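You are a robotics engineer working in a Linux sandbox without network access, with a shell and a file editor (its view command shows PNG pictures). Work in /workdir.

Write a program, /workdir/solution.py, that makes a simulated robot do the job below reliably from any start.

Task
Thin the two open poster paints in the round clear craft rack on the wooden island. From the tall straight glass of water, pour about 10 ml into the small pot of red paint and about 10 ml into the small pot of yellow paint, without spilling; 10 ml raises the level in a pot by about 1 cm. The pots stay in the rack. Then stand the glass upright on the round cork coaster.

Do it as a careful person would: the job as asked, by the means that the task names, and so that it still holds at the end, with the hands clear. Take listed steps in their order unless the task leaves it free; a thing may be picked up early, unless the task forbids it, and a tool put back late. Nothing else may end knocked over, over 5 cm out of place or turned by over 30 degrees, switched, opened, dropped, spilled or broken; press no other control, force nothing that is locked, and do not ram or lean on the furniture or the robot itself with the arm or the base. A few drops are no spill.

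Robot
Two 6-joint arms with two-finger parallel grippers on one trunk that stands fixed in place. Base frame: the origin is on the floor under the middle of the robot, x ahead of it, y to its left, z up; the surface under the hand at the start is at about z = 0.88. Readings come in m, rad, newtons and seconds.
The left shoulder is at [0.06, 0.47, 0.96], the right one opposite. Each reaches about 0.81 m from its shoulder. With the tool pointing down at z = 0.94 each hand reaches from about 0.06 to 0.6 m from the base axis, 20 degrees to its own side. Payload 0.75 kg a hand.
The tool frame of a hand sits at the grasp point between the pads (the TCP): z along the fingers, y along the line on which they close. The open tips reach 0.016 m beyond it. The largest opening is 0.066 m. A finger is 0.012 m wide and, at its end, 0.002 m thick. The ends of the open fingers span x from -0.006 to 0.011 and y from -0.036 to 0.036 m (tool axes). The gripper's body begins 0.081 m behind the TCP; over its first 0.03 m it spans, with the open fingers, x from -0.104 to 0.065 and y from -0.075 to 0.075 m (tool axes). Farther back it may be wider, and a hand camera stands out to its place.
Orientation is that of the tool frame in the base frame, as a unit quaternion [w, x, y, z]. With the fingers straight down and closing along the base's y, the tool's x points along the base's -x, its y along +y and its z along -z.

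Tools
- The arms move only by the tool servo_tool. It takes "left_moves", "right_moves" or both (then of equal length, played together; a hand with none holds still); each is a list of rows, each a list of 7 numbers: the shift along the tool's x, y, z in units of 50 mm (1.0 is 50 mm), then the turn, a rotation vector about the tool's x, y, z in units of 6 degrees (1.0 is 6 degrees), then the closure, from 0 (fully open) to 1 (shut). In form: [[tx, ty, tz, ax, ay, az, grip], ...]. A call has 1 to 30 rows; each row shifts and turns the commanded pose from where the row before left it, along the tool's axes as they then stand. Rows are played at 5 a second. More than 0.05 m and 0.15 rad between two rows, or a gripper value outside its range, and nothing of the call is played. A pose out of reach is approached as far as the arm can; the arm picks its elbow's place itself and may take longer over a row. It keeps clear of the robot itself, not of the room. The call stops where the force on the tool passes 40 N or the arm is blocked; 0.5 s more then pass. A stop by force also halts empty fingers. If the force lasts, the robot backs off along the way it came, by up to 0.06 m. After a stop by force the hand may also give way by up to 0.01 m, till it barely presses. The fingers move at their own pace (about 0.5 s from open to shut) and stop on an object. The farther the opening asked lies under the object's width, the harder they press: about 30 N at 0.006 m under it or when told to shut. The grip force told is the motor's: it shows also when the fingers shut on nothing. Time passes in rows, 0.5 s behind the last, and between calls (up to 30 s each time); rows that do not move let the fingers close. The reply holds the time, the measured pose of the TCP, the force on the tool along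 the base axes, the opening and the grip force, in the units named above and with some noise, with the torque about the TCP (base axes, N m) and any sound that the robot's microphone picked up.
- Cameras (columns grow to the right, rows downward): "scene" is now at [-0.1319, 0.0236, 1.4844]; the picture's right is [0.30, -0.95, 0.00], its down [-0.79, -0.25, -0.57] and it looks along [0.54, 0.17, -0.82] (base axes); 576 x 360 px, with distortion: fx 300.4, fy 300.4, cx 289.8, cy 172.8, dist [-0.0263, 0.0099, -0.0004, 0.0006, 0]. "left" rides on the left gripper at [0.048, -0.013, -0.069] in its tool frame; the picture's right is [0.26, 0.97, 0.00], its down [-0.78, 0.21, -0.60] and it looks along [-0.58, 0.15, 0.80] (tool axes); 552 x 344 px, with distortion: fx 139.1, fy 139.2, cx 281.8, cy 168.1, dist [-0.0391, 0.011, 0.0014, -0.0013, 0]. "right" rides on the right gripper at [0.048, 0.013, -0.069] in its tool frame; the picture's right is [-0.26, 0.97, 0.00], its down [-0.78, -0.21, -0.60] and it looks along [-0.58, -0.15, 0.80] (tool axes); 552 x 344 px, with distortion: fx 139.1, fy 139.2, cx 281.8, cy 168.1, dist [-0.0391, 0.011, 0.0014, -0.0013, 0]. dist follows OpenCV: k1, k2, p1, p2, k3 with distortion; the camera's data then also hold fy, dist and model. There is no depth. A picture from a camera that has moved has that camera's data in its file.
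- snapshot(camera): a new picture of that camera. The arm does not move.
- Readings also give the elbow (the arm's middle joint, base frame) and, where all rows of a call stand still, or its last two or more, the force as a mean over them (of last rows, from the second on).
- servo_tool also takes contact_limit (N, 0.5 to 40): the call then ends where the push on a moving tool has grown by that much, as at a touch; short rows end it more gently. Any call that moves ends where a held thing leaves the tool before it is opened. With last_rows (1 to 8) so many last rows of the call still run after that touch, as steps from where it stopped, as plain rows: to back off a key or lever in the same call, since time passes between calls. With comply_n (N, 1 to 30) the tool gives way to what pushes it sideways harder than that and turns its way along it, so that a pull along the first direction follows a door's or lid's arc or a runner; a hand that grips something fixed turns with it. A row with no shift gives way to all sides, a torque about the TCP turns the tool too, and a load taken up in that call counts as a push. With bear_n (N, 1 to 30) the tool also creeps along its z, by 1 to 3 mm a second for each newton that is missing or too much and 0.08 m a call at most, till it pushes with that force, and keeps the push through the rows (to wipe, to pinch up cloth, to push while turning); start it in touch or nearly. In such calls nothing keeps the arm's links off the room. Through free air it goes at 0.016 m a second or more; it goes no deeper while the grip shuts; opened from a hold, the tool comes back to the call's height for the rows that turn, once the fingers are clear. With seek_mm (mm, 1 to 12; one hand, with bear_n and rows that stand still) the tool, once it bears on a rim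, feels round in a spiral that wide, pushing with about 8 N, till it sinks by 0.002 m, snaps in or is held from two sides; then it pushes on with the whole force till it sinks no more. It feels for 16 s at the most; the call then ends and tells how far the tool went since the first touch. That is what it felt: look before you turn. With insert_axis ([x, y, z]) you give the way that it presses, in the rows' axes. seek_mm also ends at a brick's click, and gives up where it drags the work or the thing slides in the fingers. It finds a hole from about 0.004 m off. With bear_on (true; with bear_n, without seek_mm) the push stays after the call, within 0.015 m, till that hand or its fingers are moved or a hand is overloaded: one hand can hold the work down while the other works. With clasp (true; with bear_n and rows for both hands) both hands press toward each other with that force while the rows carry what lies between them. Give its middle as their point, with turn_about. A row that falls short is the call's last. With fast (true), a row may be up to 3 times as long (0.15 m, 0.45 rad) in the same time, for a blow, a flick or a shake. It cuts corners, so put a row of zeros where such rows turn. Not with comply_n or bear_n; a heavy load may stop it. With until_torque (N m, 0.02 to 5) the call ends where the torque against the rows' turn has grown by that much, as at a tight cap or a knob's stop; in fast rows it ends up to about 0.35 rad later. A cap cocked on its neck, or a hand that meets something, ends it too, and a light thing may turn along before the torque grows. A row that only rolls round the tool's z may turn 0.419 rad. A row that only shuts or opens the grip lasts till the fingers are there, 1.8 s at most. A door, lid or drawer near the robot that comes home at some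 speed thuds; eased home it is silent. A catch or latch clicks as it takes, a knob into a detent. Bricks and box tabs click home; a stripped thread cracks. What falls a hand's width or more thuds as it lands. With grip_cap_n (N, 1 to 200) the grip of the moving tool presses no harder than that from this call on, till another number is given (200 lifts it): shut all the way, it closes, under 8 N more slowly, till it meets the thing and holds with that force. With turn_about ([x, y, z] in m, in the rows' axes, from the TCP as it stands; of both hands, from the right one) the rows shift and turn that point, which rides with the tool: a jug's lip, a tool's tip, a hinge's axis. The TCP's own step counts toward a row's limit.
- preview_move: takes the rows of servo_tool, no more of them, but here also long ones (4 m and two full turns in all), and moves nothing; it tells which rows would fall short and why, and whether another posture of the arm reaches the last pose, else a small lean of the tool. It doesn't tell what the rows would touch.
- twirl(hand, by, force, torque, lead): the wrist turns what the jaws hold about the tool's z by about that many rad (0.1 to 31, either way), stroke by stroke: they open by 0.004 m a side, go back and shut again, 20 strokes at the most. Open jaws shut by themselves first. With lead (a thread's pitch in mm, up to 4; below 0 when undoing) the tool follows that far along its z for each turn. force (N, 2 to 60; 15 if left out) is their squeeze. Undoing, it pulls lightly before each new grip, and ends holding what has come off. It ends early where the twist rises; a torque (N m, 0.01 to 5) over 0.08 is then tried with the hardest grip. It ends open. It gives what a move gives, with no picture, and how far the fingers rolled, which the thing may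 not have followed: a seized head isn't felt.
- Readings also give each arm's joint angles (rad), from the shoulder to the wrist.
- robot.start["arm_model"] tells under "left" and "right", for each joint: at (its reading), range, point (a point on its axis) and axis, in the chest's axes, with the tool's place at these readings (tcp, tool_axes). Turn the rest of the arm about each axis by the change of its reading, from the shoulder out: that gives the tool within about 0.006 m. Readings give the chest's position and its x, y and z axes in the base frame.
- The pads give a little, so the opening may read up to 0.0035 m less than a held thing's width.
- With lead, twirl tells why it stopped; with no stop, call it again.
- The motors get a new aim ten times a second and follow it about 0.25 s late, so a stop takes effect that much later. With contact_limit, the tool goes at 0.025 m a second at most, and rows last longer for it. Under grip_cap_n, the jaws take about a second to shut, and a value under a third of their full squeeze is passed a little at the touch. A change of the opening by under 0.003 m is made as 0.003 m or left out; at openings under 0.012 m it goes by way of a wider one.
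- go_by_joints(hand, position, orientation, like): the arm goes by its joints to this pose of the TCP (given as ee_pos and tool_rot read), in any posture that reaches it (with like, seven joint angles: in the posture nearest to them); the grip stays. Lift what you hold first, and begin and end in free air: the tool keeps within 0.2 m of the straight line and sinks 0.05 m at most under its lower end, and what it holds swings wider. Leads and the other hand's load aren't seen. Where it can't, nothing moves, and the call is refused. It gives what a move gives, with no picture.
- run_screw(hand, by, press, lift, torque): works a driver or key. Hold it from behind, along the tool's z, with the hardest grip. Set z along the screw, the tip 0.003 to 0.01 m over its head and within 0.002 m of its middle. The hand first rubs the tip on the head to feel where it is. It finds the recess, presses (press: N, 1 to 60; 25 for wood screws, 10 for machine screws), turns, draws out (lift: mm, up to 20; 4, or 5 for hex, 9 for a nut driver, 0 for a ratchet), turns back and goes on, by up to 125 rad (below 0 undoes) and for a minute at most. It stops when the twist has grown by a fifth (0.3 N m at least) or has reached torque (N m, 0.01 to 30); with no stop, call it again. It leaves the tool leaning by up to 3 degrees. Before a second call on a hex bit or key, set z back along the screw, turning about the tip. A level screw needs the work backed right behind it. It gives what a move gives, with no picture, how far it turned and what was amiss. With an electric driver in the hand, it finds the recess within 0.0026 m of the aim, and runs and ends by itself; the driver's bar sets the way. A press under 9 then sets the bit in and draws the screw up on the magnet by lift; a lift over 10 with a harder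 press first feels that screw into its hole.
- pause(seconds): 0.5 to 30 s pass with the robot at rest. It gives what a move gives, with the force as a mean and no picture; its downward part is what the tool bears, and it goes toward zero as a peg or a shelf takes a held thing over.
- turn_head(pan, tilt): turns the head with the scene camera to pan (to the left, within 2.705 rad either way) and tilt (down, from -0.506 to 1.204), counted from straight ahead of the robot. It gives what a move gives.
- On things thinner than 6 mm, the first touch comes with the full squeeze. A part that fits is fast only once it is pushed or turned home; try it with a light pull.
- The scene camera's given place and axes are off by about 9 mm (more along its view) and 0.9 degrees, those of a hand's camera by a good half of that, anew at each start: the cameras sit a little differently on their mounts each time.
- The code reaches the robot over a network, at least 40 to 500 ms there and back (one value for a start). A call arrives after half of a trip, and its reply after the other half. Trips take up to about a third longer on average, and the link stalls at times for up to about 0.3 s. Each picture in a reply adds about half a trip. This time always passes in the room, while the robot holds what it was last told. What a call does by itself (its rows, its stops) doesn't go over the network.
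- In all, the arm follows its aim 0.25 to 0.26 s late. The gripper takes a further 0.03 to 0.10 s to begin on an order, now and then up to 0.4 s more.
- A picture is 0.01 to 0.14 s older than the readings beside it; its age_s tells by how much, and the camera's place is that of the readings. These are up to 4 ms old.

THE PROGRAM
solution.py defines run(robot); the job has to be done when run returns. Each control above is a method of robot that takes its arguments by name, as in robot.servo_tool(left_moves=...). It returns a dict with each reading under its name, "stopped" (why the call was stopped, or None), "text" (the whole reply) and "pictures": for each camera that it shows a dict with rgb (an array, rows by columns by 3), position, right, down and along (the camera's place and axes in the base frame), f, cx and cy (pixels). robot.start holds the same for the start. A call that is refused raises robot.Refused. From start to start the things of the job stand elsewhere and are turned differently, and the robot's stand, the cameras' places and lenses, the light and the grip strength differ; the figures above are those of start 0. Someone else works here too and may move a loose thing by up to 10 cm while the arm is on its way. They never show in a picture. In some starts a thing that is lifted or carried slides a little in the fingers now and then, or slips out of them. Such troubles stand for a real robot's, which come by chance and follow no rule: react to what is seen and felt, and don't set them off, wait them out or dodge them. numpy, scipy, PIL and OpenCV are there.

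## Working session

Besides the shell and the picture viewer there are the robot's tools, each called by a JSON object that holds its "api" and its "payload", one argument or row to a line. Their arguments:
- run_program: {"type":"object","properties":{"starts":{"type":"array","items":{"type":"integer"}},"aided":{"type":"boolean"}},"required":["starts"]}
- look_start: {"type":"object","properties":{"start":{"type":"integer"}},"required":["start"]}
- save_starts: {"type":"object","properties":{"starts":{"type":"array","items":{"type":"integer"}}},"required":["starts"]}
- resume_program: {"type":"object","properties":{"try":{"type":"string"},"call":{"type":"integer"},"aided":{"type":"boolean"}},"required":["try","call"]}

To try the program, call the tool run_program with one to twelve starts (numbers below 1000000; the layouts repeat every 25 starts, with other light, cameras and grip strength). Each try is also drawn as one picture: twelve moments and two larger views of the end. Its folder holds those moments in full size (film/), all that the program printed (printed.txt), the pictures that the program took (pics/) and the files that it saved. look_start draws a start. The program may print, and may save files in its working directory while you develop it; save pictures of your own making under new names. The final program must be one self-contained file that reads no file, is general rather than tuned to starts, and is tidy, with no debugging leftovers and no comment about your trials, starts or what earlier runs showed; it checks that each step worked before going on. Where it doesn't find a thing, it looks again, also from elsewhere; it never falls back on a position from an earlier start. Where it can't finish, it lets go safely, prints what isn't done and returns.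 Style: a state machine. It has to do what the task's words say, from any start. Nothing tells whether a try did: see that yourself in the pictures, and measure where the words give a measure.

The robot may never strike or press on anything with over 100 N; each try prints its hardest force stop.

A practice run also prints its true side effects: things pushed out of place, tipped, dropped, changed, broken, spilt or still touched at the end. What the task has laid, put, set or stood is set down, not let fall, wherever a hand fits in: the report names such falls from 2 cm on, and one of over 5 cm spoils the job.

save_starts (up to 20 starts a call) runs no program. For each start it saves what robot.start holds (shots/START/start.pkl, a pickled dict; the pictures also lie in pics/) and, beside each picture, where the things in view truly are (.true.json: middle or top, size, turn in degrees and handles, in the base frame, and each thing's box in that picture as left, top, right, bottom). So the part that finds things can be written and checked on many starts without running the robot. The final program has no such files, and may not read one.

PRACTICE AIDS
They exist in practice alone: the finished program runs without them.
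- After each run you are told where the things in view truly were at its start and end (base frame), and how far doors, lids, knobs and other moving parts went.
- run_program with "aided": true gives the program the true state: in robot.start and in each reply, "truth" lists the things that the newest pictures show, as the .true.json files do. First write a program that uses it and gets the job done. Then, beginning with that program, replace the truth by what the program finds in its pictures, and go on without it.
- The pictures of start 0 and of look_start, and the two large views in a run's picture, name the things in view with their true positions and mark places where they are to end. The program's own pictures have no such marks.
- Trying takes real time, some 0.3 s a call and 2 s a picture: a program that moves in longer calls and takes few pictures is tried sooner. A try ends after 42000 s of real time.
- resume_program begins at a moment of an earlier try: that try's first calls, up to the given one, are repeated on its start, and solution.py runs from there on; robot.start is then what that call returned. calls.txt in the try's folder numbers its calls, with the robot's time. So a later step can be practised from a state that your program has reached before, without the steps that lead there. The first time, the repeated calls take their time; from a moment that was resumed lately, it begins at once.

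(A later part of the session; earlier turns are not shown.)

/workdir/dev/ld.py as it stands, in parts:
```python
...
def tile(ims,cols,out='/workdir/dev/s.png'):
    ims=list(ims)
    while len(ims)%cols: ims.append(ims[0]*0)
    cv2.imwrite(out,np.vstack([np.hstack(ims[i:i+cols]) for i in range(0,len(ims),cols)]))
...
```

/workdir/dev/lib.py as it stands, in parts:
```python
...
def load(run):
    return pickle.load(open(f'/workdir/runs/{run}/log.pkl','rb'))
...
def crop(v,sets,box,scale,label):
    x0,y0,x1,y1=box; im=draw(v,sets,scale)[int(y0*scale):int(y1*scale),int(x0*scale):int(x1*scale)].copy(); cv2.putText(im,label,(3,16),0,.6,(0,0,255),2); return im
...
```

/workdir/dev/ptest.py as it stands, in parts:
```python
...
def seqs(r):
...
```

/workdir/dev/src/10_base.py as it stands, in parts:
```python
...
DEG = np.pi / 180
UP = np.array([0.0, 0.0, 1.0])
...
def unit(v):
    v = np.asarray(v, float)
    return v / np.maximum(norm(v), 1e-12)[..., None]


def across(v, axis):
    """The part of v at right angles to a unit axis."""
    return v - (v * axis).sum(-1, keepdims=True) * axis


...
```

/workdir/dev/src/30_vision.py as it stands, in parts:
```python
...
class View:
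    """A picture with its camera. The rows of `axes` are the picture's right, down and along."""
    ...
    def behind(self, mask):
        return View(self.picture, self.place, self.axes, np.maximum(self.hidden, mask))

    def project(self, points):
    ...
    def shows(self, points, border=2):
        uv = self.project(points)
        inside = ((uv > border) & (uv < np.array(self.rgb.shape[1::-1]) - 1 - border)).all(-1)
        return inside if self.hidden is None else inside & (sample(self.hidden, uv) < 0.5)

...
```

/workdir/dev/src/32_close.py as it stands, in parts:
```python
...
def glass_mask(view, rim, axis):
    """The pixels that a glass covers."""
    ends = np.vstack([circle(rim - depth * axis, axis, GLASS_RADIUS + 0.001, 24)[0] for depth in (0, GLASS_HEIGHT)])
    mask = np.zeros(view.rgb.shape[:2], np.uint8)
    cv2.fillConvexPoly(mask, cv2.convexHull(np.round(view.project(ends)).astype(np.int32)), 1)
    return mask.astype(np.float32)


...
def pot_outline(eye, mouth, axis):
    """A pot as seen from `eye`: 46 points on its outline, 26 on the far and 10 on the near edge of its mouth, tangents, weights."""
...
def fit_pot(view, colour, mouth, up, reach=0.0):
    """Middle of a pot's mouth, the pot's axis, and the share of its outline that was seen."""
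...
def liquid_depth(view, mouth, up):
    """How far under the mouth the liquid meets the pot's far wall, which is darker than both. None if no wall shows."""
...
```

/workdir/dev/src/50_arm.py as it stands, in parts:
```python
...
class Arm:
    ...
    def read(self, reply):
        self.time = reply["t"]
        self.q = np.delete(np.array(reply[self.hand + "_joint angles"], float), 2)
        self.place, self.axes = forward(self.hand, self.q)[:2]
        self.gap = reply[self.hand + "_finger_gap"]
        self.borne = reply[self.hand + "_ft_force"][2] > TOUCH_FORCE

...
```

```bash
cd /workdir; sed -n 1,90p dev/src/30_vision.py; cat dev/lib.py dev/ptest.py dev/gtest.py dev/hook.py dev/build.py; ls runs
```

```text
# ---------------------------------------------------------------- cameras

def sample(image, uv):
    """Values of a picture at fractional pixel places."""
    if image.ndim == 3:
        return np.stack([sample(image[..., c], uv) for c in range(image.shape[2])], -1)
    return map_coordinates(image, [uv[..., 1], uv[..., 0]], order=1, mode="nearest")


def smooth(image, sigma):
    return cv2.GaussianBlur(image.astype(np.float32), (0, 0), sigma)


def peaks(profiles, offsets):
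    """Place and height of the highest point of each profile, finer than the samples."""
    i = np.clip(profiles.argmax(1), 1, len(offsets) - 2)
    a, b, c = (profiles[np.arange(len(profiles)), i + k] for k in (-1, 0, 1))
    fraction = np.clip(0.5 * (a - c) / np.minimum(a - 2 * b + c, -1e-9), -1, 1)
    return offsets[i] + (offsets[1] - offsets[0]) * fraction, b


class View:
    """A picture with its camera. The rows of `axes` are the picture's right, down and along."""

    def __init__(self, picture, place=None, axes=None, hidden=None):
        self.picture, self.rgb, self.hidden = picture, picture["rgb"], hidden
        self.place = np.array(picture["position"], float) if place is None else place
        self.axes = np.array([picture[k] for k in ("right", "down", "along")], float) if axes is None else axes

    def moved(self, shift, rotation):
        return View(self.picture, self.place + shift, self.axes @ turn(rotation).T)

    def behind(self, mask):
        return View(self.picture, self.place, self.axes, np.maximum(self.hidden, mask))

    def project(self, points):
        p = self.picture
        d = (points - self.place) @ self.axes.T
        x, y = (np.clip(d[..., i] / np.maximum(d[..., 2], 1e-3), -2.5, 2.5) for i in (0, 1))
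        k1, k2, p1, p2 = p["dist"][:4]
        r2 = x * x + y * y
        k = 1 + k1 * r2 + k2 * r2 * r2
        return np.stack([p["cx"] + p["f"] * (x * k + 2 * p1 * x * y + p2 * (r2 + 2 * x * x)),
                         p["cy"] + p["fy"] * (y * k + p1 * (r2 + 2 * y * y) + 2 * p2 * x * y)], -1)

    def shows(self, points, border=2):
        uv = self.project(points)
        inside = ((uv > border) & (uv < np.array(self.rgb.shape[1::-1]) - 1 - border)).all(-1)
        return inside if self.hidden is None else inside & (sample(self.hidden, uv) < 0.5)

    def read(self, image, points):
        return sample(image, self.project(points))

    def normals(self, points, tangents):
        """Pixel places of points on a curve, and the curve's normals in the picture."""
        uv = self.project(points)
        t = unit(self.project(points + 1e-4 * tangents) - uv)
        return uv, np.stack([t[..., 1], -t[..., 0]], -1)


def best_spot(score, centre, reach, step):
    """The spot on a level plane round `centre` that scores highest, searched coarsely and then finely."""
    for half, spacing in ((reach, step), (step, step / 4)):
        dx, dy = (np.arange(-r, r + spacing / 2, spacing) for r in np.broadcast_to(half, 2))
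        spots = centre + grid(dx, dy, [0.0])
        scores = np.concatenate([score(part) for part in np.array_split(spots, len(spots) // 2000 + 1)])
        centre = spots[scores.argmax()]
    return centre, scores.max()


def ring(radius, count=24):
    return circle(np.zeros(3), UP, radius, count)[0]


# ---------------------------------------------------------------- finding things on the table

WORK_MIDDLE, WORK_REACH = np.array([0.48, -0.05, TABLE]), (0.32, 0.48)


def paintness(rgb, colour):
    """How much each pixel has the colour of a paint, from 0 to 1."""
    r, g, b = np.moveaxis(rgb.astype(np.float32), -1, 0)
    excess = r - g - np.maximum(g - b, 0) if colour == "red" else g - b - 1.5 * np.abs(0.86 * r - g)
    return np.clip(excess / (r + 15), 0, 1)


def paleness(view, centre=WORK_MIDDLE, reach=0.3):
    """How much paler than the table's wood each pixel is: about 0 for wood, 0.5 for cork, 1 for grey."""
    r, g, b = np.moveaxis(smooth(view.rgb, 0.7) + 6, -1, 0)
    blueness = np.log(b / r)
exec(open('/workdir/dev/ld.py').read())
def load(run):
    return pickle.load(open(f'/workdir/runs/{run}/log.pkl','rb'))
def views(L):
    """yields (index, hand, View, q, truth, notes until next view)"""
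    out=[]
    for i,e in enumerate(L):
        if e[0]=='view':
            j=i-1
            while L[j][0]!='snapshot': j-=1
            rep=L[j][2]; notes=[]
            for f in L[i+1:]:
                if f[0]=='note': notes.append(f[1])
                else: break
            out.append((i+1,e[1],View(rep['pictures'][e[1]],e[2],e[3]),e[4],rep.get('truth',[]),notes))
    return out
def holdof(n):
    a=np.array(n[2])*DEG; return Hold(np.array(n[1])*1e-3,unit(a))
def crop(v,sets,box,scale,label):
    x0,y0,x1,y1=box; im=draw(v,sets,scale)[int(y0*scale):int(y1*scale),int(x0*scale):int(x1*scale)].copy(); cv2.putText(im,label,(3,16),0,.6,(0,0,255),2); return im
COL=[(0,0,220),(0,150,0),(220,0,0),(0,150,220),(180,0,180),(150,150,0),(0,0,0),(120,120,120),(0,80,140),(255,120,120),(90,200,90),(200,100,255)]
def plot(series,title='',W=520,H=380):
    """series: (x,y,colour index,marker)"""
    im=np.full((H,W,3),255,np.uint8); series=[s for s in series if len(s[0])]
    X=np.concatenate([s[0] for s in series]); Y=np.concatenate([s[1] for s in series]); x0,x1,y0,y1=X.min(),X.max()+1e-9,Y.min(),Y.max()+1e-9
    fx=lambda x:int(45+(x-x0)/(x1-x0)*(W-60)); fy=lambda y:int(H-25-(y-y0)/(y1-y0)*(H-50))
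    def ticks(a,b):
        st=10**np.floor(np.log10((b-a)/4)); st*=[m for m in (1,2,5,10) if (b-a)/(st*m)<=9][0]; return np.arange(np.ceil(a/st)*st,b,st)
    for t in ticks(x0,x1): cv2.line(im,(fx(t),20),(fx(t),H-20),(225,)*3); cv2.putText(im,'%g'%round(t,4),(fx(t)-12,H-5),0,.4,(0,0,0))
    for t in ticks(y0,y1): cv2.line(im,(40,fy(t)),(W,fy(t)),(225,)*3); cv2.putText(im,'%g'%round(t,4),(2,fy(t)+4),0,.4,(0,0,0))
    for x,y,c,m in series:
        P=[(fx(a),fy(b)) for a,b in zip(x,y)]
        if m=='-': cv2.polylines(im,[np.array(P)],False,COL[c%12],1,cv2.LINE_AA)
        else:
            for p in P: cv2.drawMarker(im,p,COL[c%12],{'^':cv2.MARKER_TRIANGLE_UP,'v':cv2.MARKER_TILTED_CROSS,'+':cv2.MARKER_CROSS}[m],7)
    cv2.putText(im,title,(50,14),0,.5,(0,0,0)); return im
# refits the pot along every aim sequence of the given runs; draws the last frames
exec(open('/workdir/dev/lib.py').read())
from multiprocessing import Pool
def seqs(r):
    out=[]; cur=None
    for i,h,v,q,T,N in views(load(r)):
        H=[n for n in N if n[0]=='hold']; S=[n for n in N if n[0]=='sight pot']; P=[n for n in N if n[0]=='pot']
        if S: cur=None
        if P and H:
            if cur is None: cur=[]; out.append((r,P[0][1],np.array(P[0][2])*1e-3,cur))
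            p,R=forward(h,q)[:2]; hd=holdof(H[0])
            v.hidden=finger_mask(View(v.picture,(v.place-p)@R,v.axes@R))
            cur.append((i,v,p+R@hd.rim,R@hd.axis,P[0]))
    return out
def one(s):
    r,colour,mouth,fr=s; up=UP; txt=[]; ims=[]
    for i,v,rim,ax,P in fr:
        v=v.behind(glass_mask(v,rim,ax))
        mouth,axis,seen=fit_pot(v,colour,mouth,up,0.015)
        sideways=unit(np.cross(UP,mouth-v.place)); up=unit(up+0.4*((axis-up)@sideways)*sideways)
        d=v.place-mouth
        txt.append('%s %s %d was %s %.2f now %s %s %.2f rng %.0f el %.0f'%(r,colour[0],i,np.array(P[2]),P[4],mouth*1e3,axis[:2]/DEG,seen,norm(d)*1e3,np.arcsin(d[2]/norm(d))/DEG))
        pts=pot_outline(v.place,mouth,axis)[0]; ok=v.shows(pts); u=v.project(mouth); x,y=np.clip(u,65,[552-65,344-65]).astype(int)
        ims.append(crop(v,[(pts[ok],(0,255,0)),(pts[~ok],(255,0,0))],(x-65,y-65,x+65,y+65),3,r[4:]+' %d'%i))
    return txt,ims
if __name__=='__main__':
    S=[]
    for r in [x.split('/')[-2] for p in sys.argv[1:] for x in sorted(glob.glob(f'/workdir/runs/{p}*/log.pkl'))]:
        q=seqs(r); S+=[[s for s in q if s[1]==c][k] for c in ('red','yellow') for k in (0,) if any(s[1]==c for s in q)]
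    with Pool(2) as p: R=p.map(one,S)
    for t,_ in R: print('\n'.join(t[:1]+[' '*12+x[12:] for x in t[1:5]]))
    tile([im[min(len(im)-1,3)] for _,im in R],4)
exec(open('/workdir/dev/ptest.py').read().split("def one")[0])
def unroll(v,mouth,up,d,label):
    ahead=unit(across(mouth-v.place,up)); th=np.linspace(-1.0,1.0,160); dd=np.linspace(-0.002,0.020,176)
    X=mouth+POT_BORE*(np.cos(th)[None,:,None]*ahead-np.sin(th)[None,:,None]*np.cross(up,ahead))-dd[:,None,None]*up
    uv=v.project(X).astype(np.float32); im=cv2.remap(v.rgb,uv[...,0],uv[...,1],cv2.INTER_CUBIC)[...,::-1].copy()
    for k in range(0,21,5): cv2.line(im,(0,int((k+2)*8)),(8,int((k+2)*8)),(255,255,255),1)
    if d is not None:
        for x in (30,120): cv2.line(im,(x,int((d*1e3+2)*8)),(x+10,int((d*1e3+2)*8)),(255,255,0),1)
    cv2.putText(im,label+(' %.1f'%(d*1e3) if d else ' None'),(3,170),0,0.45,(255,255,255),1); return im
if __name__=='__main__':
    ims=[]; mouth=np.array([0.3446,-0.0286,0.94]); up=unit([0.015,-0.035,1])
    for i,(pic,p,R,q,_) in enumerate(pickle.load(open('/workdir/dev/fr14b.pkl','rb'))):
        if i<2 or i>26: continue
        v=View(pic,p,R,np.zeros(pic['rgb'].shape[:2],np.float32)); t=time.process_time(); mouth,ax,seen=fit_pot(v,'yellow',mouth,up,0.01 if i==2 else 0); d=liquid_depth(v,mouth,up)
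        if i%2==0 or i>17: ims.append(unroll(v,mouth,up,d,'%d'%i))
    print(time.process_time()-t)
    for r in ('017_start0','017_start9','017_start22','018_start12','018_start17','018_start2','018_start24','018_start3','018_start4'):
        for _,colour,mouth,fr in seqs(r):
            up=UP
            for k,(i,v,rim,ax,P) in enumerate(fr):
                v=v.behind(glass_mask(v,rim,ax)); mouth,axis,seen=fit_pot(v,colour,mouth,up,0.015)
                sideways=unit(np.cross(UP,mouth-v.place)); up=unit(up+0.4*((axis-up)@sideways)*sideways)
                if k in (2,3): ims.append(unroll(v,mouth,up,liquid_depth(v,mouth,up),r[9:]+' %d'%i))
    tile(ims[:60],10)


# ---- dev hook
import pickle, time, traceback
np.set_printoptions(precision=3, suppress=True, linewidth=220)
_LOG = []; _T0 = time.time(); _now = [0]
def note(*a):
    a = [round(float(x), 3) if isinstance(x, (float, np.floating)) else x for x in a]
    _LOG.append(("note", a))
    with open("say.txt", "a") as f: print("%6.1f %4.0f #%d" % (_now[0], time.time() - _T0, len(_LOG)), *a, file=f)
class _Proxy:
    def __init__(s, r): s._r = r; s.start = r.start; s.Refused = r.Refused; _LOG.append(("start", r.start))
    def __getattr__(s, n):
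        def call(**k):
            rep = getattr(s._r, n)(**k); _now[0] = rep.get("t", _now[0]); _LOG.append((n, k, rep)); return rep
        return call
_look = Arm.look
def _look2(self):
    v = _look(self); _LOG.append(("view", self.hand, v.place, v.axes, self.q.copy())); return v
Arm.look = _look2
def run(robot):
    try: Job(_Proxy(robot)).run()
    except Exception:
        note(traceback.format_exc()); print(traceback.format_exc()[-400:])
    pickle.dump([e if e[0] != "note" else ("note", [x if not isinstance(x, tuple) else tuple(x) for x in e[1]]) for e in _LOG], open("log.pkl", "wb"))
import sys,glob,re
mode=sys.argv[1]
s=''.join(open(f).read() for f in sorted(glob.glob('/workdir/dev/src/*.py')))
s=s.replace('POUR_STATE\n',open('/workdir/dev/pour_dry.txt' if mode=='dry' else '/workdir/dev/pour_wet.txt').read())
if mode=='final': s=re.sub(r'^ *note\(.*\n','',s,flags=re.M)
else: s+=open('/workdir/dev/hook.py').read()
for f in sys.argv[2:]: s+=open(f).read()
open('/workdir/solution.py','w').write(s); compile(s,'solution.py','exec'); print(s.count('\n'),'lines')
003_start4
004_start9
005_start14
005_start17
005_start3
005_start4
005_start6
005_start9
006_start9
007_start9
008_start9
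009_start9
010_start14
010_start16
010_start9
011_start9
012_start9
013_start9
014_start9
015_start9
016_start0
016_start9
017_start0
017_start1
017_start2
017_start22
017_start3
017_start9
018_start1
018_start12
018_start17
018_start2
018_start24
018_start3
018_start4
018_start7
```

```bash
cd /workdir; cat dev/ld.py; cat > dev/ctest3.py <<'E'
exec(open('/workdir/dev/ptest.py').read().split("def one")[0])
def one(s):
    r,colour,mouth,fr=s; up=UP; txt='%-12s %s'%(r,colour[0])
    for k,(i,v,rim,ax,P) in enumerate(fr[:6]):
        v=v.behind(glass_mask(v,rim,ax)); mouth,axis,seen=fit_pot(v,colour,mouth,up,0.015)
        up=unit(up+0.6*(axis-up)); ahead=unit(across(mouth-v.place,UP))
        d=liquid_depth(v,mouth,up)
        txt+=' | %5.1f %5.1f %.2f %4.1f'%(axis@ahead/DEG,axis@np.cross(UP,ahead)/DEG,seen,d*1e3 if d else -1)
    return txt
S=[]
for r in ('017_start0','017_start9','017_start22','018_start12','018_start17','018_start2','018_start24','018_start3','018_start4'): S+=seqs(r)
with Pool(2) as p: print('\n'.join(p.map(one,S)))
E
python dev/ctest3.py
```

```text
import sys,time,pickle,json,glob; sys.path.insert(0,'/workdir/dev')
for _f in sorted(glob.glob('/workdir/dev/src/[1-5]*.py')): exec(open(_f).read())
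from layouts import layout
np.set_printoptions(precision=1,suppress=True,linewidth=200)
def loadpic(f):
    d=json.load(open(f.replace('.png','.json'))); d['rgb']=cv2.imread(f)[...,::-1].copy(); return d
def draw(view,sets,scale=2):
    im=cv2.resize(view.rgb[...,::-1],None,fx=scale,fy=scale,interpolation=cv2.INTER_CUBIC)
    for X,c in sets:
        for u in view.project(np.atleast_2d(X)): cv2.circle(im,tuple(((u+0.5)*scale).astype(int)),1,c,-1)
    return im
def tile(ims,cols,out='/workdir/dev/s.png'):
    ims=list(ims)
    while len(ims)%cols: ims.append(ims[0]*0)
    cv2.imwrite(out,np.vstack([np.hstack(ims[i:i+cols]) for i in range(0,len(ims),cols)]))
def note(*a): pass
017_start0   r |  -1.8   1.1 0.21 -1.0
017_start0   r |  -3.1   0.1 0.46 11.9 |   0.3  -1.3 0.28 -1.0
017_start0   r |  -1.1  -1.4 0.48 10.2 |   1.3  -1.6 0.34 10.9 |   0.7  -3.1 0.40 10.6 |  -0.7  -2.5 0.43 10.7
017_start0   y |  -0.6  -1.5 0.74 12.3 |  -2.5  -1.3 0.59 11.9 |  -1.8  -1.0 0.61 11.6 |  -1.5  -0.8 0.63 11.4
017_start9   r |  -0.9  -0.4 0.59 10.5 |   4.0  -2.6 0.50 10.8 |   3.5  -2.0 0.51 10.4 |  -1.0  -0.8 0.46 10.2
017_start9   y |  -0.7   1.5 0.57 10.8 |  -0.6   1.0 0.50 10.5 |  -0.3   1.1 0.39 10.9 |  -0.7   0.5 0.46 10.6 |   0.4   1.3 0.40 10.6
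017_start22  r |  -2.9  -1.1 0.55 10.2 |  -0.8  -2.5 0.40 11.2 |   2.3  -3.4 0.40 10.7 |  -0.4  -2.5 0.40  9.9 |  -1.9  -1.8 0.38 10.0
017_start22  y |  -1.7  -1.5 0.82 12.6 |  -1.3  -1.7 0.61 12.5 |  -0.6  -2.0 0.60 12.0 |  -1.2  -1.2 0.63 11.7
018_start12  r |  -0.5   1.9 0.87 10.4 |   0.6   1.5 0.61 10.6 |   5.1   0.6 0.59 10.8 |   3.0   1.1 0.52 10.1
018_start12  y |  -1.1   2.1 0.84 11.1 |  -1.5   1.9 0.57 11.7 |  -1.1   2.1 0.46 11.5 |  -1.0   2.6 0.49 11.7 |  -0.3   3.0 0.46 -1.0 |   0.5   3.4 0.49 11.2
018_start17  r |   0.0  -1.8 0.84 10.9 |   1.6  -1.7 0.66 11.0 |   1.7  -1.6 0.68 10.6 |   1.5  -2.2 0.65 10.4
018_start17  y |  -3.5  -2.9 0.68 11.6 |  -2.7  -1.8 0.67 12.3 |  -4.5  -1.5 0.68 11.9 |  -3.1   0.4 0.65 12.0 |  -3.6  -0.5 0.73 12.0
018_start2   r |  -0.4   2.9 0.56 10.0 |  -1.6   2.2 0.38 10.1 |  -0.1   2.6 0.30 -1.0
018_start2   r |  -0.8   2.9 0.66 10.3 |  -0.1   2.6 0.35 10.5
018_start2   r |  -0.2   2.1 0.51 10.5 |  -0.9   2.5 0.33 10.9 |  -1.6   2.4 0.39 -1.0
018_start2   r |  -0.6   2.6 0.48 10.7 |  -1.2   2.8 0.35 10.3 |  -1.4   2.1 0.34 -1.0
018_start2   r |  -1.2   2.9 0.55 10.9 |  -1.9   2.6 0.41 10.7 |  -0.4   2.7 0.32 -1.0 |   1.9   1.7 0.35 10.5 |   2.6   1.7 0.39 10.5 |   0.6   1.9 0.38 10.2
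018_start2   r |  -1.5   3.4 0.60 10.2 |  -1.0   2.2 0.35 10.7 |  -1.1   2.7 0.37 -1.0 |   0.2   2.1 0.43 -1.0
018_start2   y |  -0.5   3.5 0.88 11.0 |  -0.9   2.8 0.74 11.6 |  -0.3   3.0 0.70 11.6 |   0.9   3.8 0.61 11.4
018_start24  r |   1.2  -1.3 0.83 11.4
018_start24  r |   0.9  -1.8 0.84 11.4 |   4.5   1.0 0.56 11.4 |   4.8   1.2 0.46 10.8 |   8.9   1.9 0.45 10.4
018_start24  y |  -2.7  -3.5 0.90 10.5 |  -1.9  -4.0 0.71 11.0 |  -1.7  -3.9 0.68 11.3 |  -1.3  -3.6 0.62 11.0
018_start3   r |   1.1  -2.2 0.89 10.1 |   1.3  -3.9 0.57 10.5 |   1.4  -5.2 0.50 10.2 |   0.8  -4.1 0.46 10.4 |   0.3  -4.9 0.41 10.3
018_start3   y |  -3.2   1.4 0.76 12.1 |  -1.5   2.9 0.61 13.5 |  -1.9   3.2 0.62 12.5 |  -2.5   2.9 0.70 12.1
018_start4   r |   0.8  -0.9 0.90 11.8 |   1.9  -1.7 0.56 11.9 |   6.9  -4.3 0.55 11.4 |   6.8  -4.8 0.51 10.6
018_start4   y |   2.5   0.1 0.65 12.3 |   4.6   0.5 0.56 12.0
018_start4   y |   2.9   0.3 0.68 12.0 |   4.6   0.8 0.54 11.7 |   6.0   1.9 0.52 11.5 |   5.6   1.6 0.46 11.1
```

```bash
cd /workdir; cat > dev/ctest4.py <<'E'
exec(open('/workdir/dev/ptest.py').read().split("def one")[0])
def one(s):
    r,colour,mouth,fr=s; up=UP; ims=[]
    for k,(i,v,rim,ax,P) in enumerate(fr[:6]):
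        v=v.behind(glass_mask(v,rim,ax)); mouth,axis,seen=fit_pot(v,colour,mouth,up,0.015)
        up=unit(up+0.6*(axis-up)); ahead=unit(across(mouth-v.place,UP))
        d=liquid_depth(v,mouth,up)
        pts=pot_outline(v.place,mouth,axis)[0]; ok=v.shows(pts); u=v.project(mouth); x,y=np.clip(u,50,[552-50,344-50]).astype(int)
        ims.append(crop(v,[(pts[ok],(0,255,0)),(pts[~ok],(255,0,0))],(x-50,y-50,x+50,y+50),3.8,r[4:]+' %d %.2f %.1f'%(i,seen,d*1e3 if d else -1)))
    return ims[-1]
S=[]
for r in ('017_start0','017_start9','017_start22','018_start12','018_start17','018_start2','018_start24','018_start3','018_start4'):
    q=seqs(r); S+=[[s for s in q if s[1]==c][-1] for c in ('red',)]
S+=[seqs('018_start12')[-1],seqs('018_start3')[-1],seqs('018_start17')[-1]]
with Pool(2) as p: tile(p.map(one,S),4)
E
python dev/ctest4.py; ls -la dev/s.png
```

```text
-rw-r--r-- 1 agent agent 1772182 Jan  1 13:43 dev/s.png
```

View /workdir/dev/s.png

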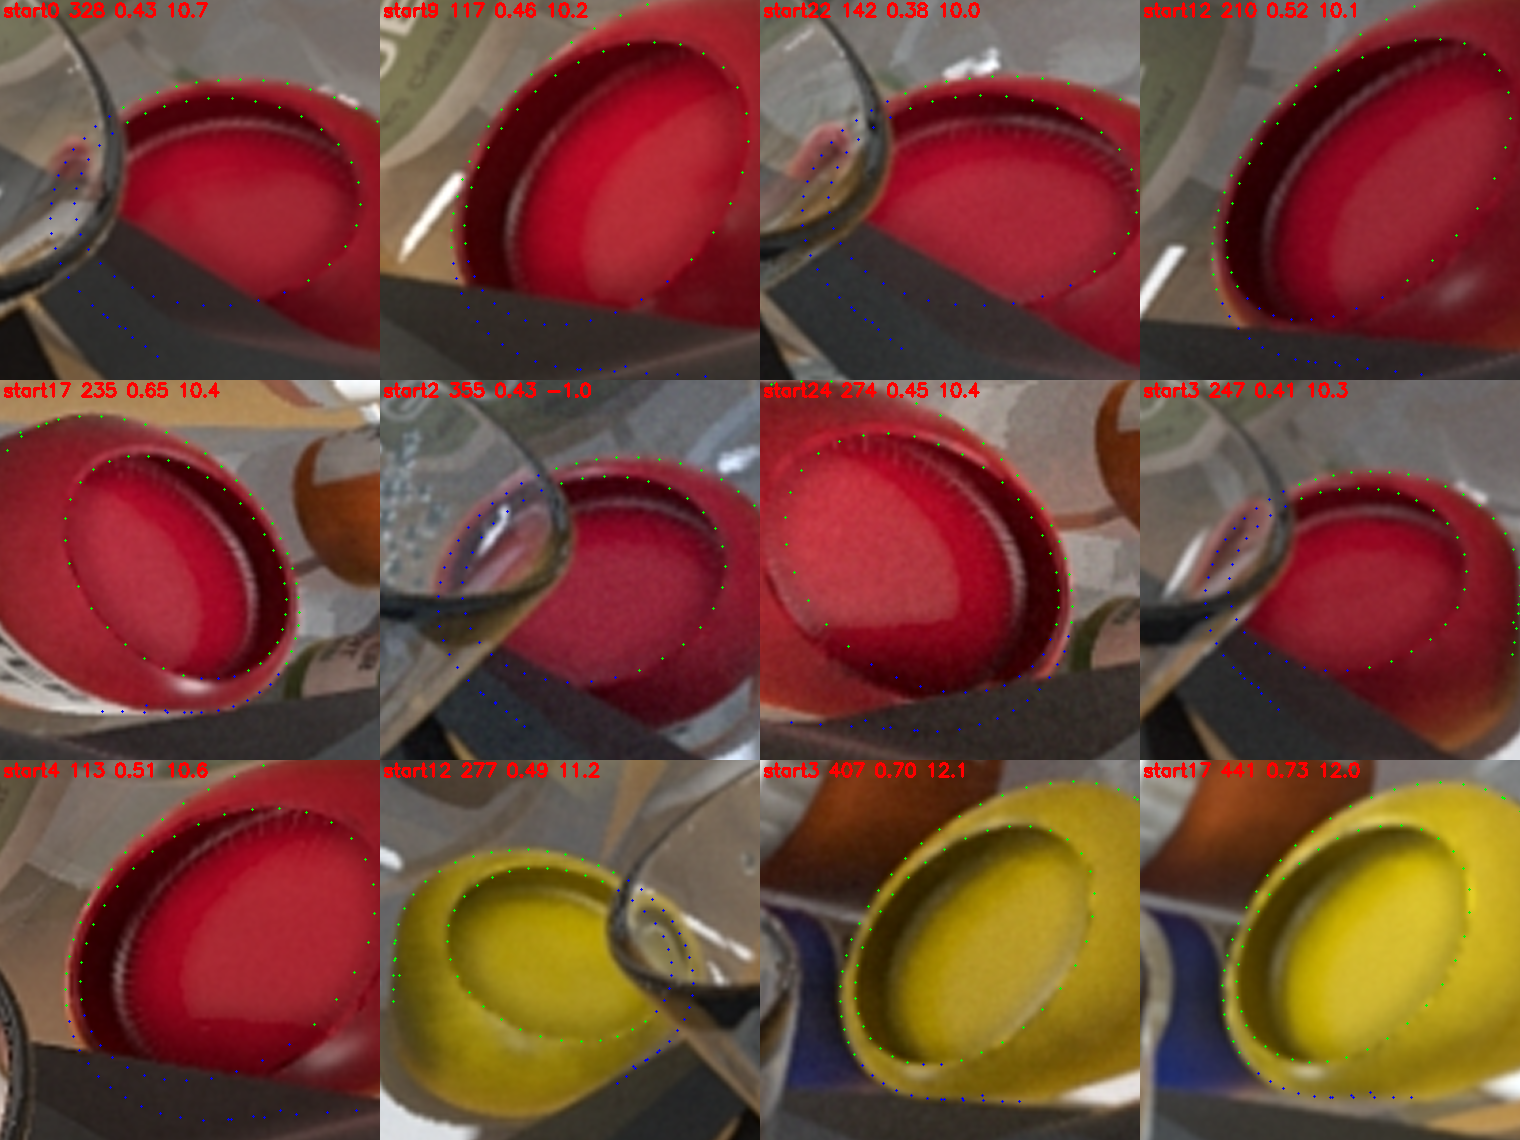

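```bash
cd /workdir; cat > dev/wtest.py <<'E'
exec(open('/workdir/dev/gtest.py').read().split("if __name__")[0])
ims=[]; mouth=np.array([0.3446,-0.0286,0.94]); up=unit([0.015,-0.035,1])
for i,(pic,p,R,q,_) in enumerate(pickle.load(open('/workdir/dev/fr14b.pkl','rb'))):
    if i<2 or i>28: continue
    v=View(pic,p,R,np.zeros(pic['rgb'].shape[:2],np.float32)); mouth,ax,seen=fit_pot(v,'yellow',mouth,up,0.01 if i==2 else 0)
    if i<6: up=unit(up+0.6*(ax-up))
    d=liquid_depth(v,mouth,up); print(i,'%.2f'%(q[-1]/DEG),mouth*1e3,ax[:2]/DEG,'%.2f'%seen,d and round(d*1e3,1),_ if np.isscalar(_) else '')
    if i>=11:
        pts=pot_outline(v.place,mouth,ax)[0]; u=v.project(mouth); x,y=np.clip(u,60,[552-60,344-60]).astype(int)
        ims.append(crop(v,[],(x-60,y-60,x+60,y+60),2.2,'%d %.1f'%(i,d*1e3 if d else -1)))
tile(ims,6)
E
python dev/wtest.py; cat runs/014_start9/calls.txt | sed -n 1,200p | cut -c1-90 | tail -70
```

```text
2 -36.73 [344.6 -28.7 940. ] [ 0.5 -2.6] 0.84 12.4 
3 -36.73 [344.6 -28.7 940.1] [ 0.5 -2.2] 0.82 12.5 
4 -36.10 [344.3 -29.  939.8] [ 0.2 -2. ] 0.77 12.4 
5 -35.12 [344.1 -28.9 938.9] [ 0.3 -1.9] 0.74 12.4 
6 -34.32 [344.3 -28.6 939.4] [-0.  -1.2] 0.73 12.5 
7 -33.12 [344.4 -28.7 939.7] [ 0.3 -1.5] 0.77 12.4 
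8 -32.03 [344.6 -28.7 939.9] [ 0.6 -1.2] 0.74 12.6 
9 -31.11 [344.5 -28.8 940. ] [ 0.5 -1.4] 0.73 12.3 
10 -30.02 [344.4 -28.7 940. ] [ 0.1 -0.6] 0.77 12.7 
11 -29.62 [344.4 -28.8 940. ] [ 0.5 -0.2] 0.78 12.5 
12 -28.99 [344.3 -28.6 940.3] [ 0.3 -1.1] 0.73 12.4 
13 -28.42 [344.5 -28.7 940.4] [ 0.6 -1.4] 0.74 12.3 
14 -28.30 [344.4 -28.7 939.4] [ 0.6 -1.1] 0.73 12.4 
15 -27.79 [344.5 -28.8 939.7] [ 0. -1.] 0.70 12.5 
16 -27.22 [344.6 -28.8 940. ] [ 0.7 -1.4] 0.71 12.6 
17 -27.22 [344.6 -28.6 939.9] [ 0.6 -1.5] 0.73 12.4 
18 -26.59 [344.5 -28.5 940.2] [ 0.  -0.6] 0.70 12.4 
19 -25.90 [344.5 -28.4 940.3] [ 0.6 -0.5] 0.72 13.0 
20 -25.21 [344.5 -28.3 940.4] [0.5 0.3] 0.70 11.8 
21 -25.21 [344.6 -28.5 940.6] [ 0.7 -0.9] 0.68 11.5 
22 -24.18 [344.7 -28.6 940.5] [ 0.9 -0.1] 0.65 11.5 
23 -24.18 [344.8 -28.9 940.4] [ 0.4 -0.1] 0.73 10.5 
24 -24.01 [344.5 -29.  940.1] [1.  0.3] 0.74 7.6 
25 -22.98 [344.4 -28.9 939.5] [1. 0.] 0.72 4.4 
26 -22.92 [345.3 -28.8 940.5] [ 0.8 -0.4] 0.62 None 
27 -22.69 [344.9 -29.2 939.8] [0.6 0. ] 0.55 None 
28 -21.72 [344.9 -29.1 939.8] [-0.1 -0.1] 0.51 None 
44 53.2 s snapshot
45 55.4 s servo_tool
46 55.4 s snapshot
47 57.6 s servo_tool
48 57.7 s snapshot
49 57.8 s snapshot
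50 59.3 s servo_tool
51 59.3 s snapshot
52 60.5 s servo_tool
53 61.4 s servo_tool
54 62.4 s servo_tool
55 62.4 s snapshot
56 63.5 s servo_tool
57 63.6 s snapshot
58 63.8 s snapshot
59 64.7 s servo_tool
60 64.8 s snapshot
61 65.5 s servo_tool
62 65.6 s snapshot
63 66.4 s servo_tool
64 66.4 s snapshot
65 67.2 s servo_tool
66 67.3 s snapshot
67 68.1 s servo_tool
68 68.1 s snapshot
69 68.9 s servo_tool
70 69.0 s snapshot
71 69.8 s servo_tool
72 69.8 s snapshot
73 70.6 s servo_tool
74 70.6 s snapshot
75 71.4 s servo_tool
76 71.5 s snapshot
77 72.3 s servo_tool
78 72.3 s snapshot
79 73.1 s servo_tool
80 73.2 s snapshot
81 74.0 s servo_tool
82 74.0 s snapshot
83 74.8 s servo_tool
84 74.8 s snapshot
85 75.6 s servo_tool
86 75.7 s snapshot
87 76.5 s servo_tool
88 76.5 s snapshot
89 77.3 s servo_tool
90 77.4 s snapshot
91 78.2 s servo_tool
92 78.2 s snapshot
93 79.0 s servo_tool
94 79.1 s snapshot
95 79.8 s servo_tool
96 79.9 s snapshot
97 80.7 s servo_tool
98 80.8 s snapshot
99 81.5 s servo_tool
100 81.6 s snapshot
101 82.4 s servo_tool
102 82.4 s snapshot
103 83.2 s servo_tool
104 83.3 s snapshot
105 84.1 s servo_tool
106 84.1 s snapshot
107 84.9 s servo_tool
108 85.0 s snapshot
109 86.2 s servo_tool
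110 86.2 s snapshot
111 88.8 s pause
112 88.8 s snapshot
113 88.9 s snapshot
```

View /workdir/dev/s.png

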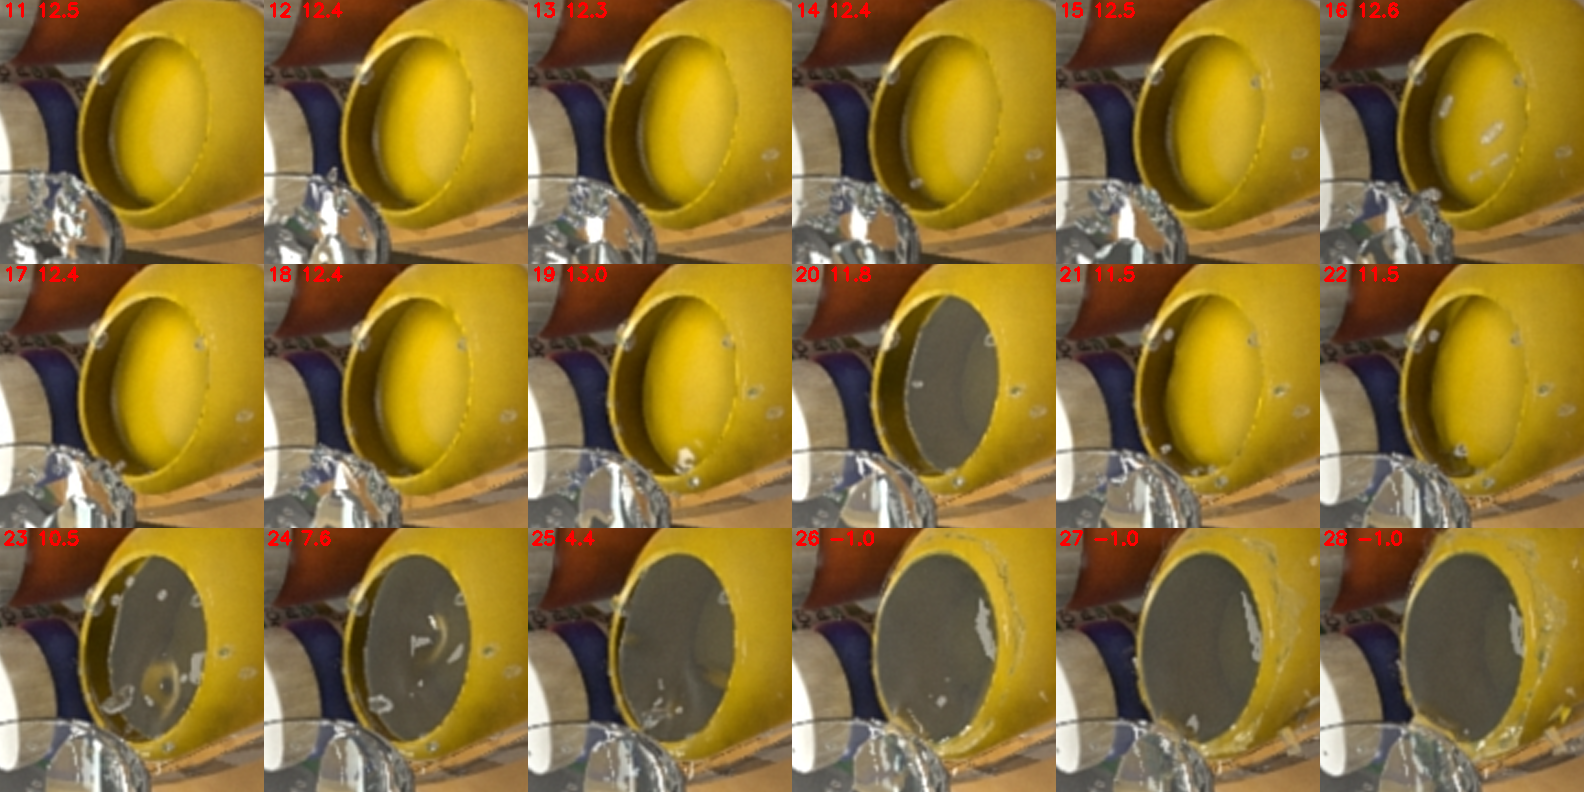

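```bash
cd /workdir; cat dev/sub.py; grep -n "" runs/014_start9/printed.txt | tail -50 | cut -c1-200; ls runs/014_start9
```

```text
def sub(f,a,b,n=1):
    f='/workdir/dev/src/'+f if not f.startswith('/') else f
    s=open(f).read(); assert s.count(a)>=1,(f,a); assert n==0 or s.count(a)==n,(f,a,s.count(a)); open(f,'w').write(s.replace(a,b))
def cut(f,start,end,new):
    f='/workdir/dev/src/'+f if not f.startswith('/') else f
    s=open(f).read(); i=s.index(start); j=s.index(end,i+1) if end else len(s); open(f,'w').write(s[:i]+new+s[j:])
B,K,V,C,P,A,J='10_base.py','20_kin.py','30_vision.py','32_close.py','40_plan.py','50_arm.py','60_job.py'
calls.txt
film
film.png
log.pkl
pics
printed.txt
say.txt
solution.py
```

```bash
cd /workdir; cat > dev/t2.py <<'E'
import pickle,numpy as np
L=pickle.load(open('/workdir/runs/014_start9/log.pkl','rb'))
aim=0;q0=None;tp=0
for e in L:
    if e[0]=='servo_tool' or (isinstance(e[0],str) and e[0].startswith('servo')):
        k,rep=e[1],e[2]
        h='right' if 'right_moves' in k else 'left'
        rows=np.array(k[h+'_moves'])
        if rep['t']>63:
            q=rep[h+'_joint angles']
            if q0 is None: q0=q[-1]; aim=0
            else: aim+=rows[:,5].sum()*6
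            print('%.2f n=%d step %.2f aim %.2f q %.2f lag %.2f'%(rep['t'],len(rows),rows[:,5].sum()*6,aim,np.degrees(q[-1]-q0),aim-np.degrees(q[-1]-q0)),np.round(q,3),rep[h+'_ee_pos'])
E
python dev/t2.py
```

```text
(no output)
```

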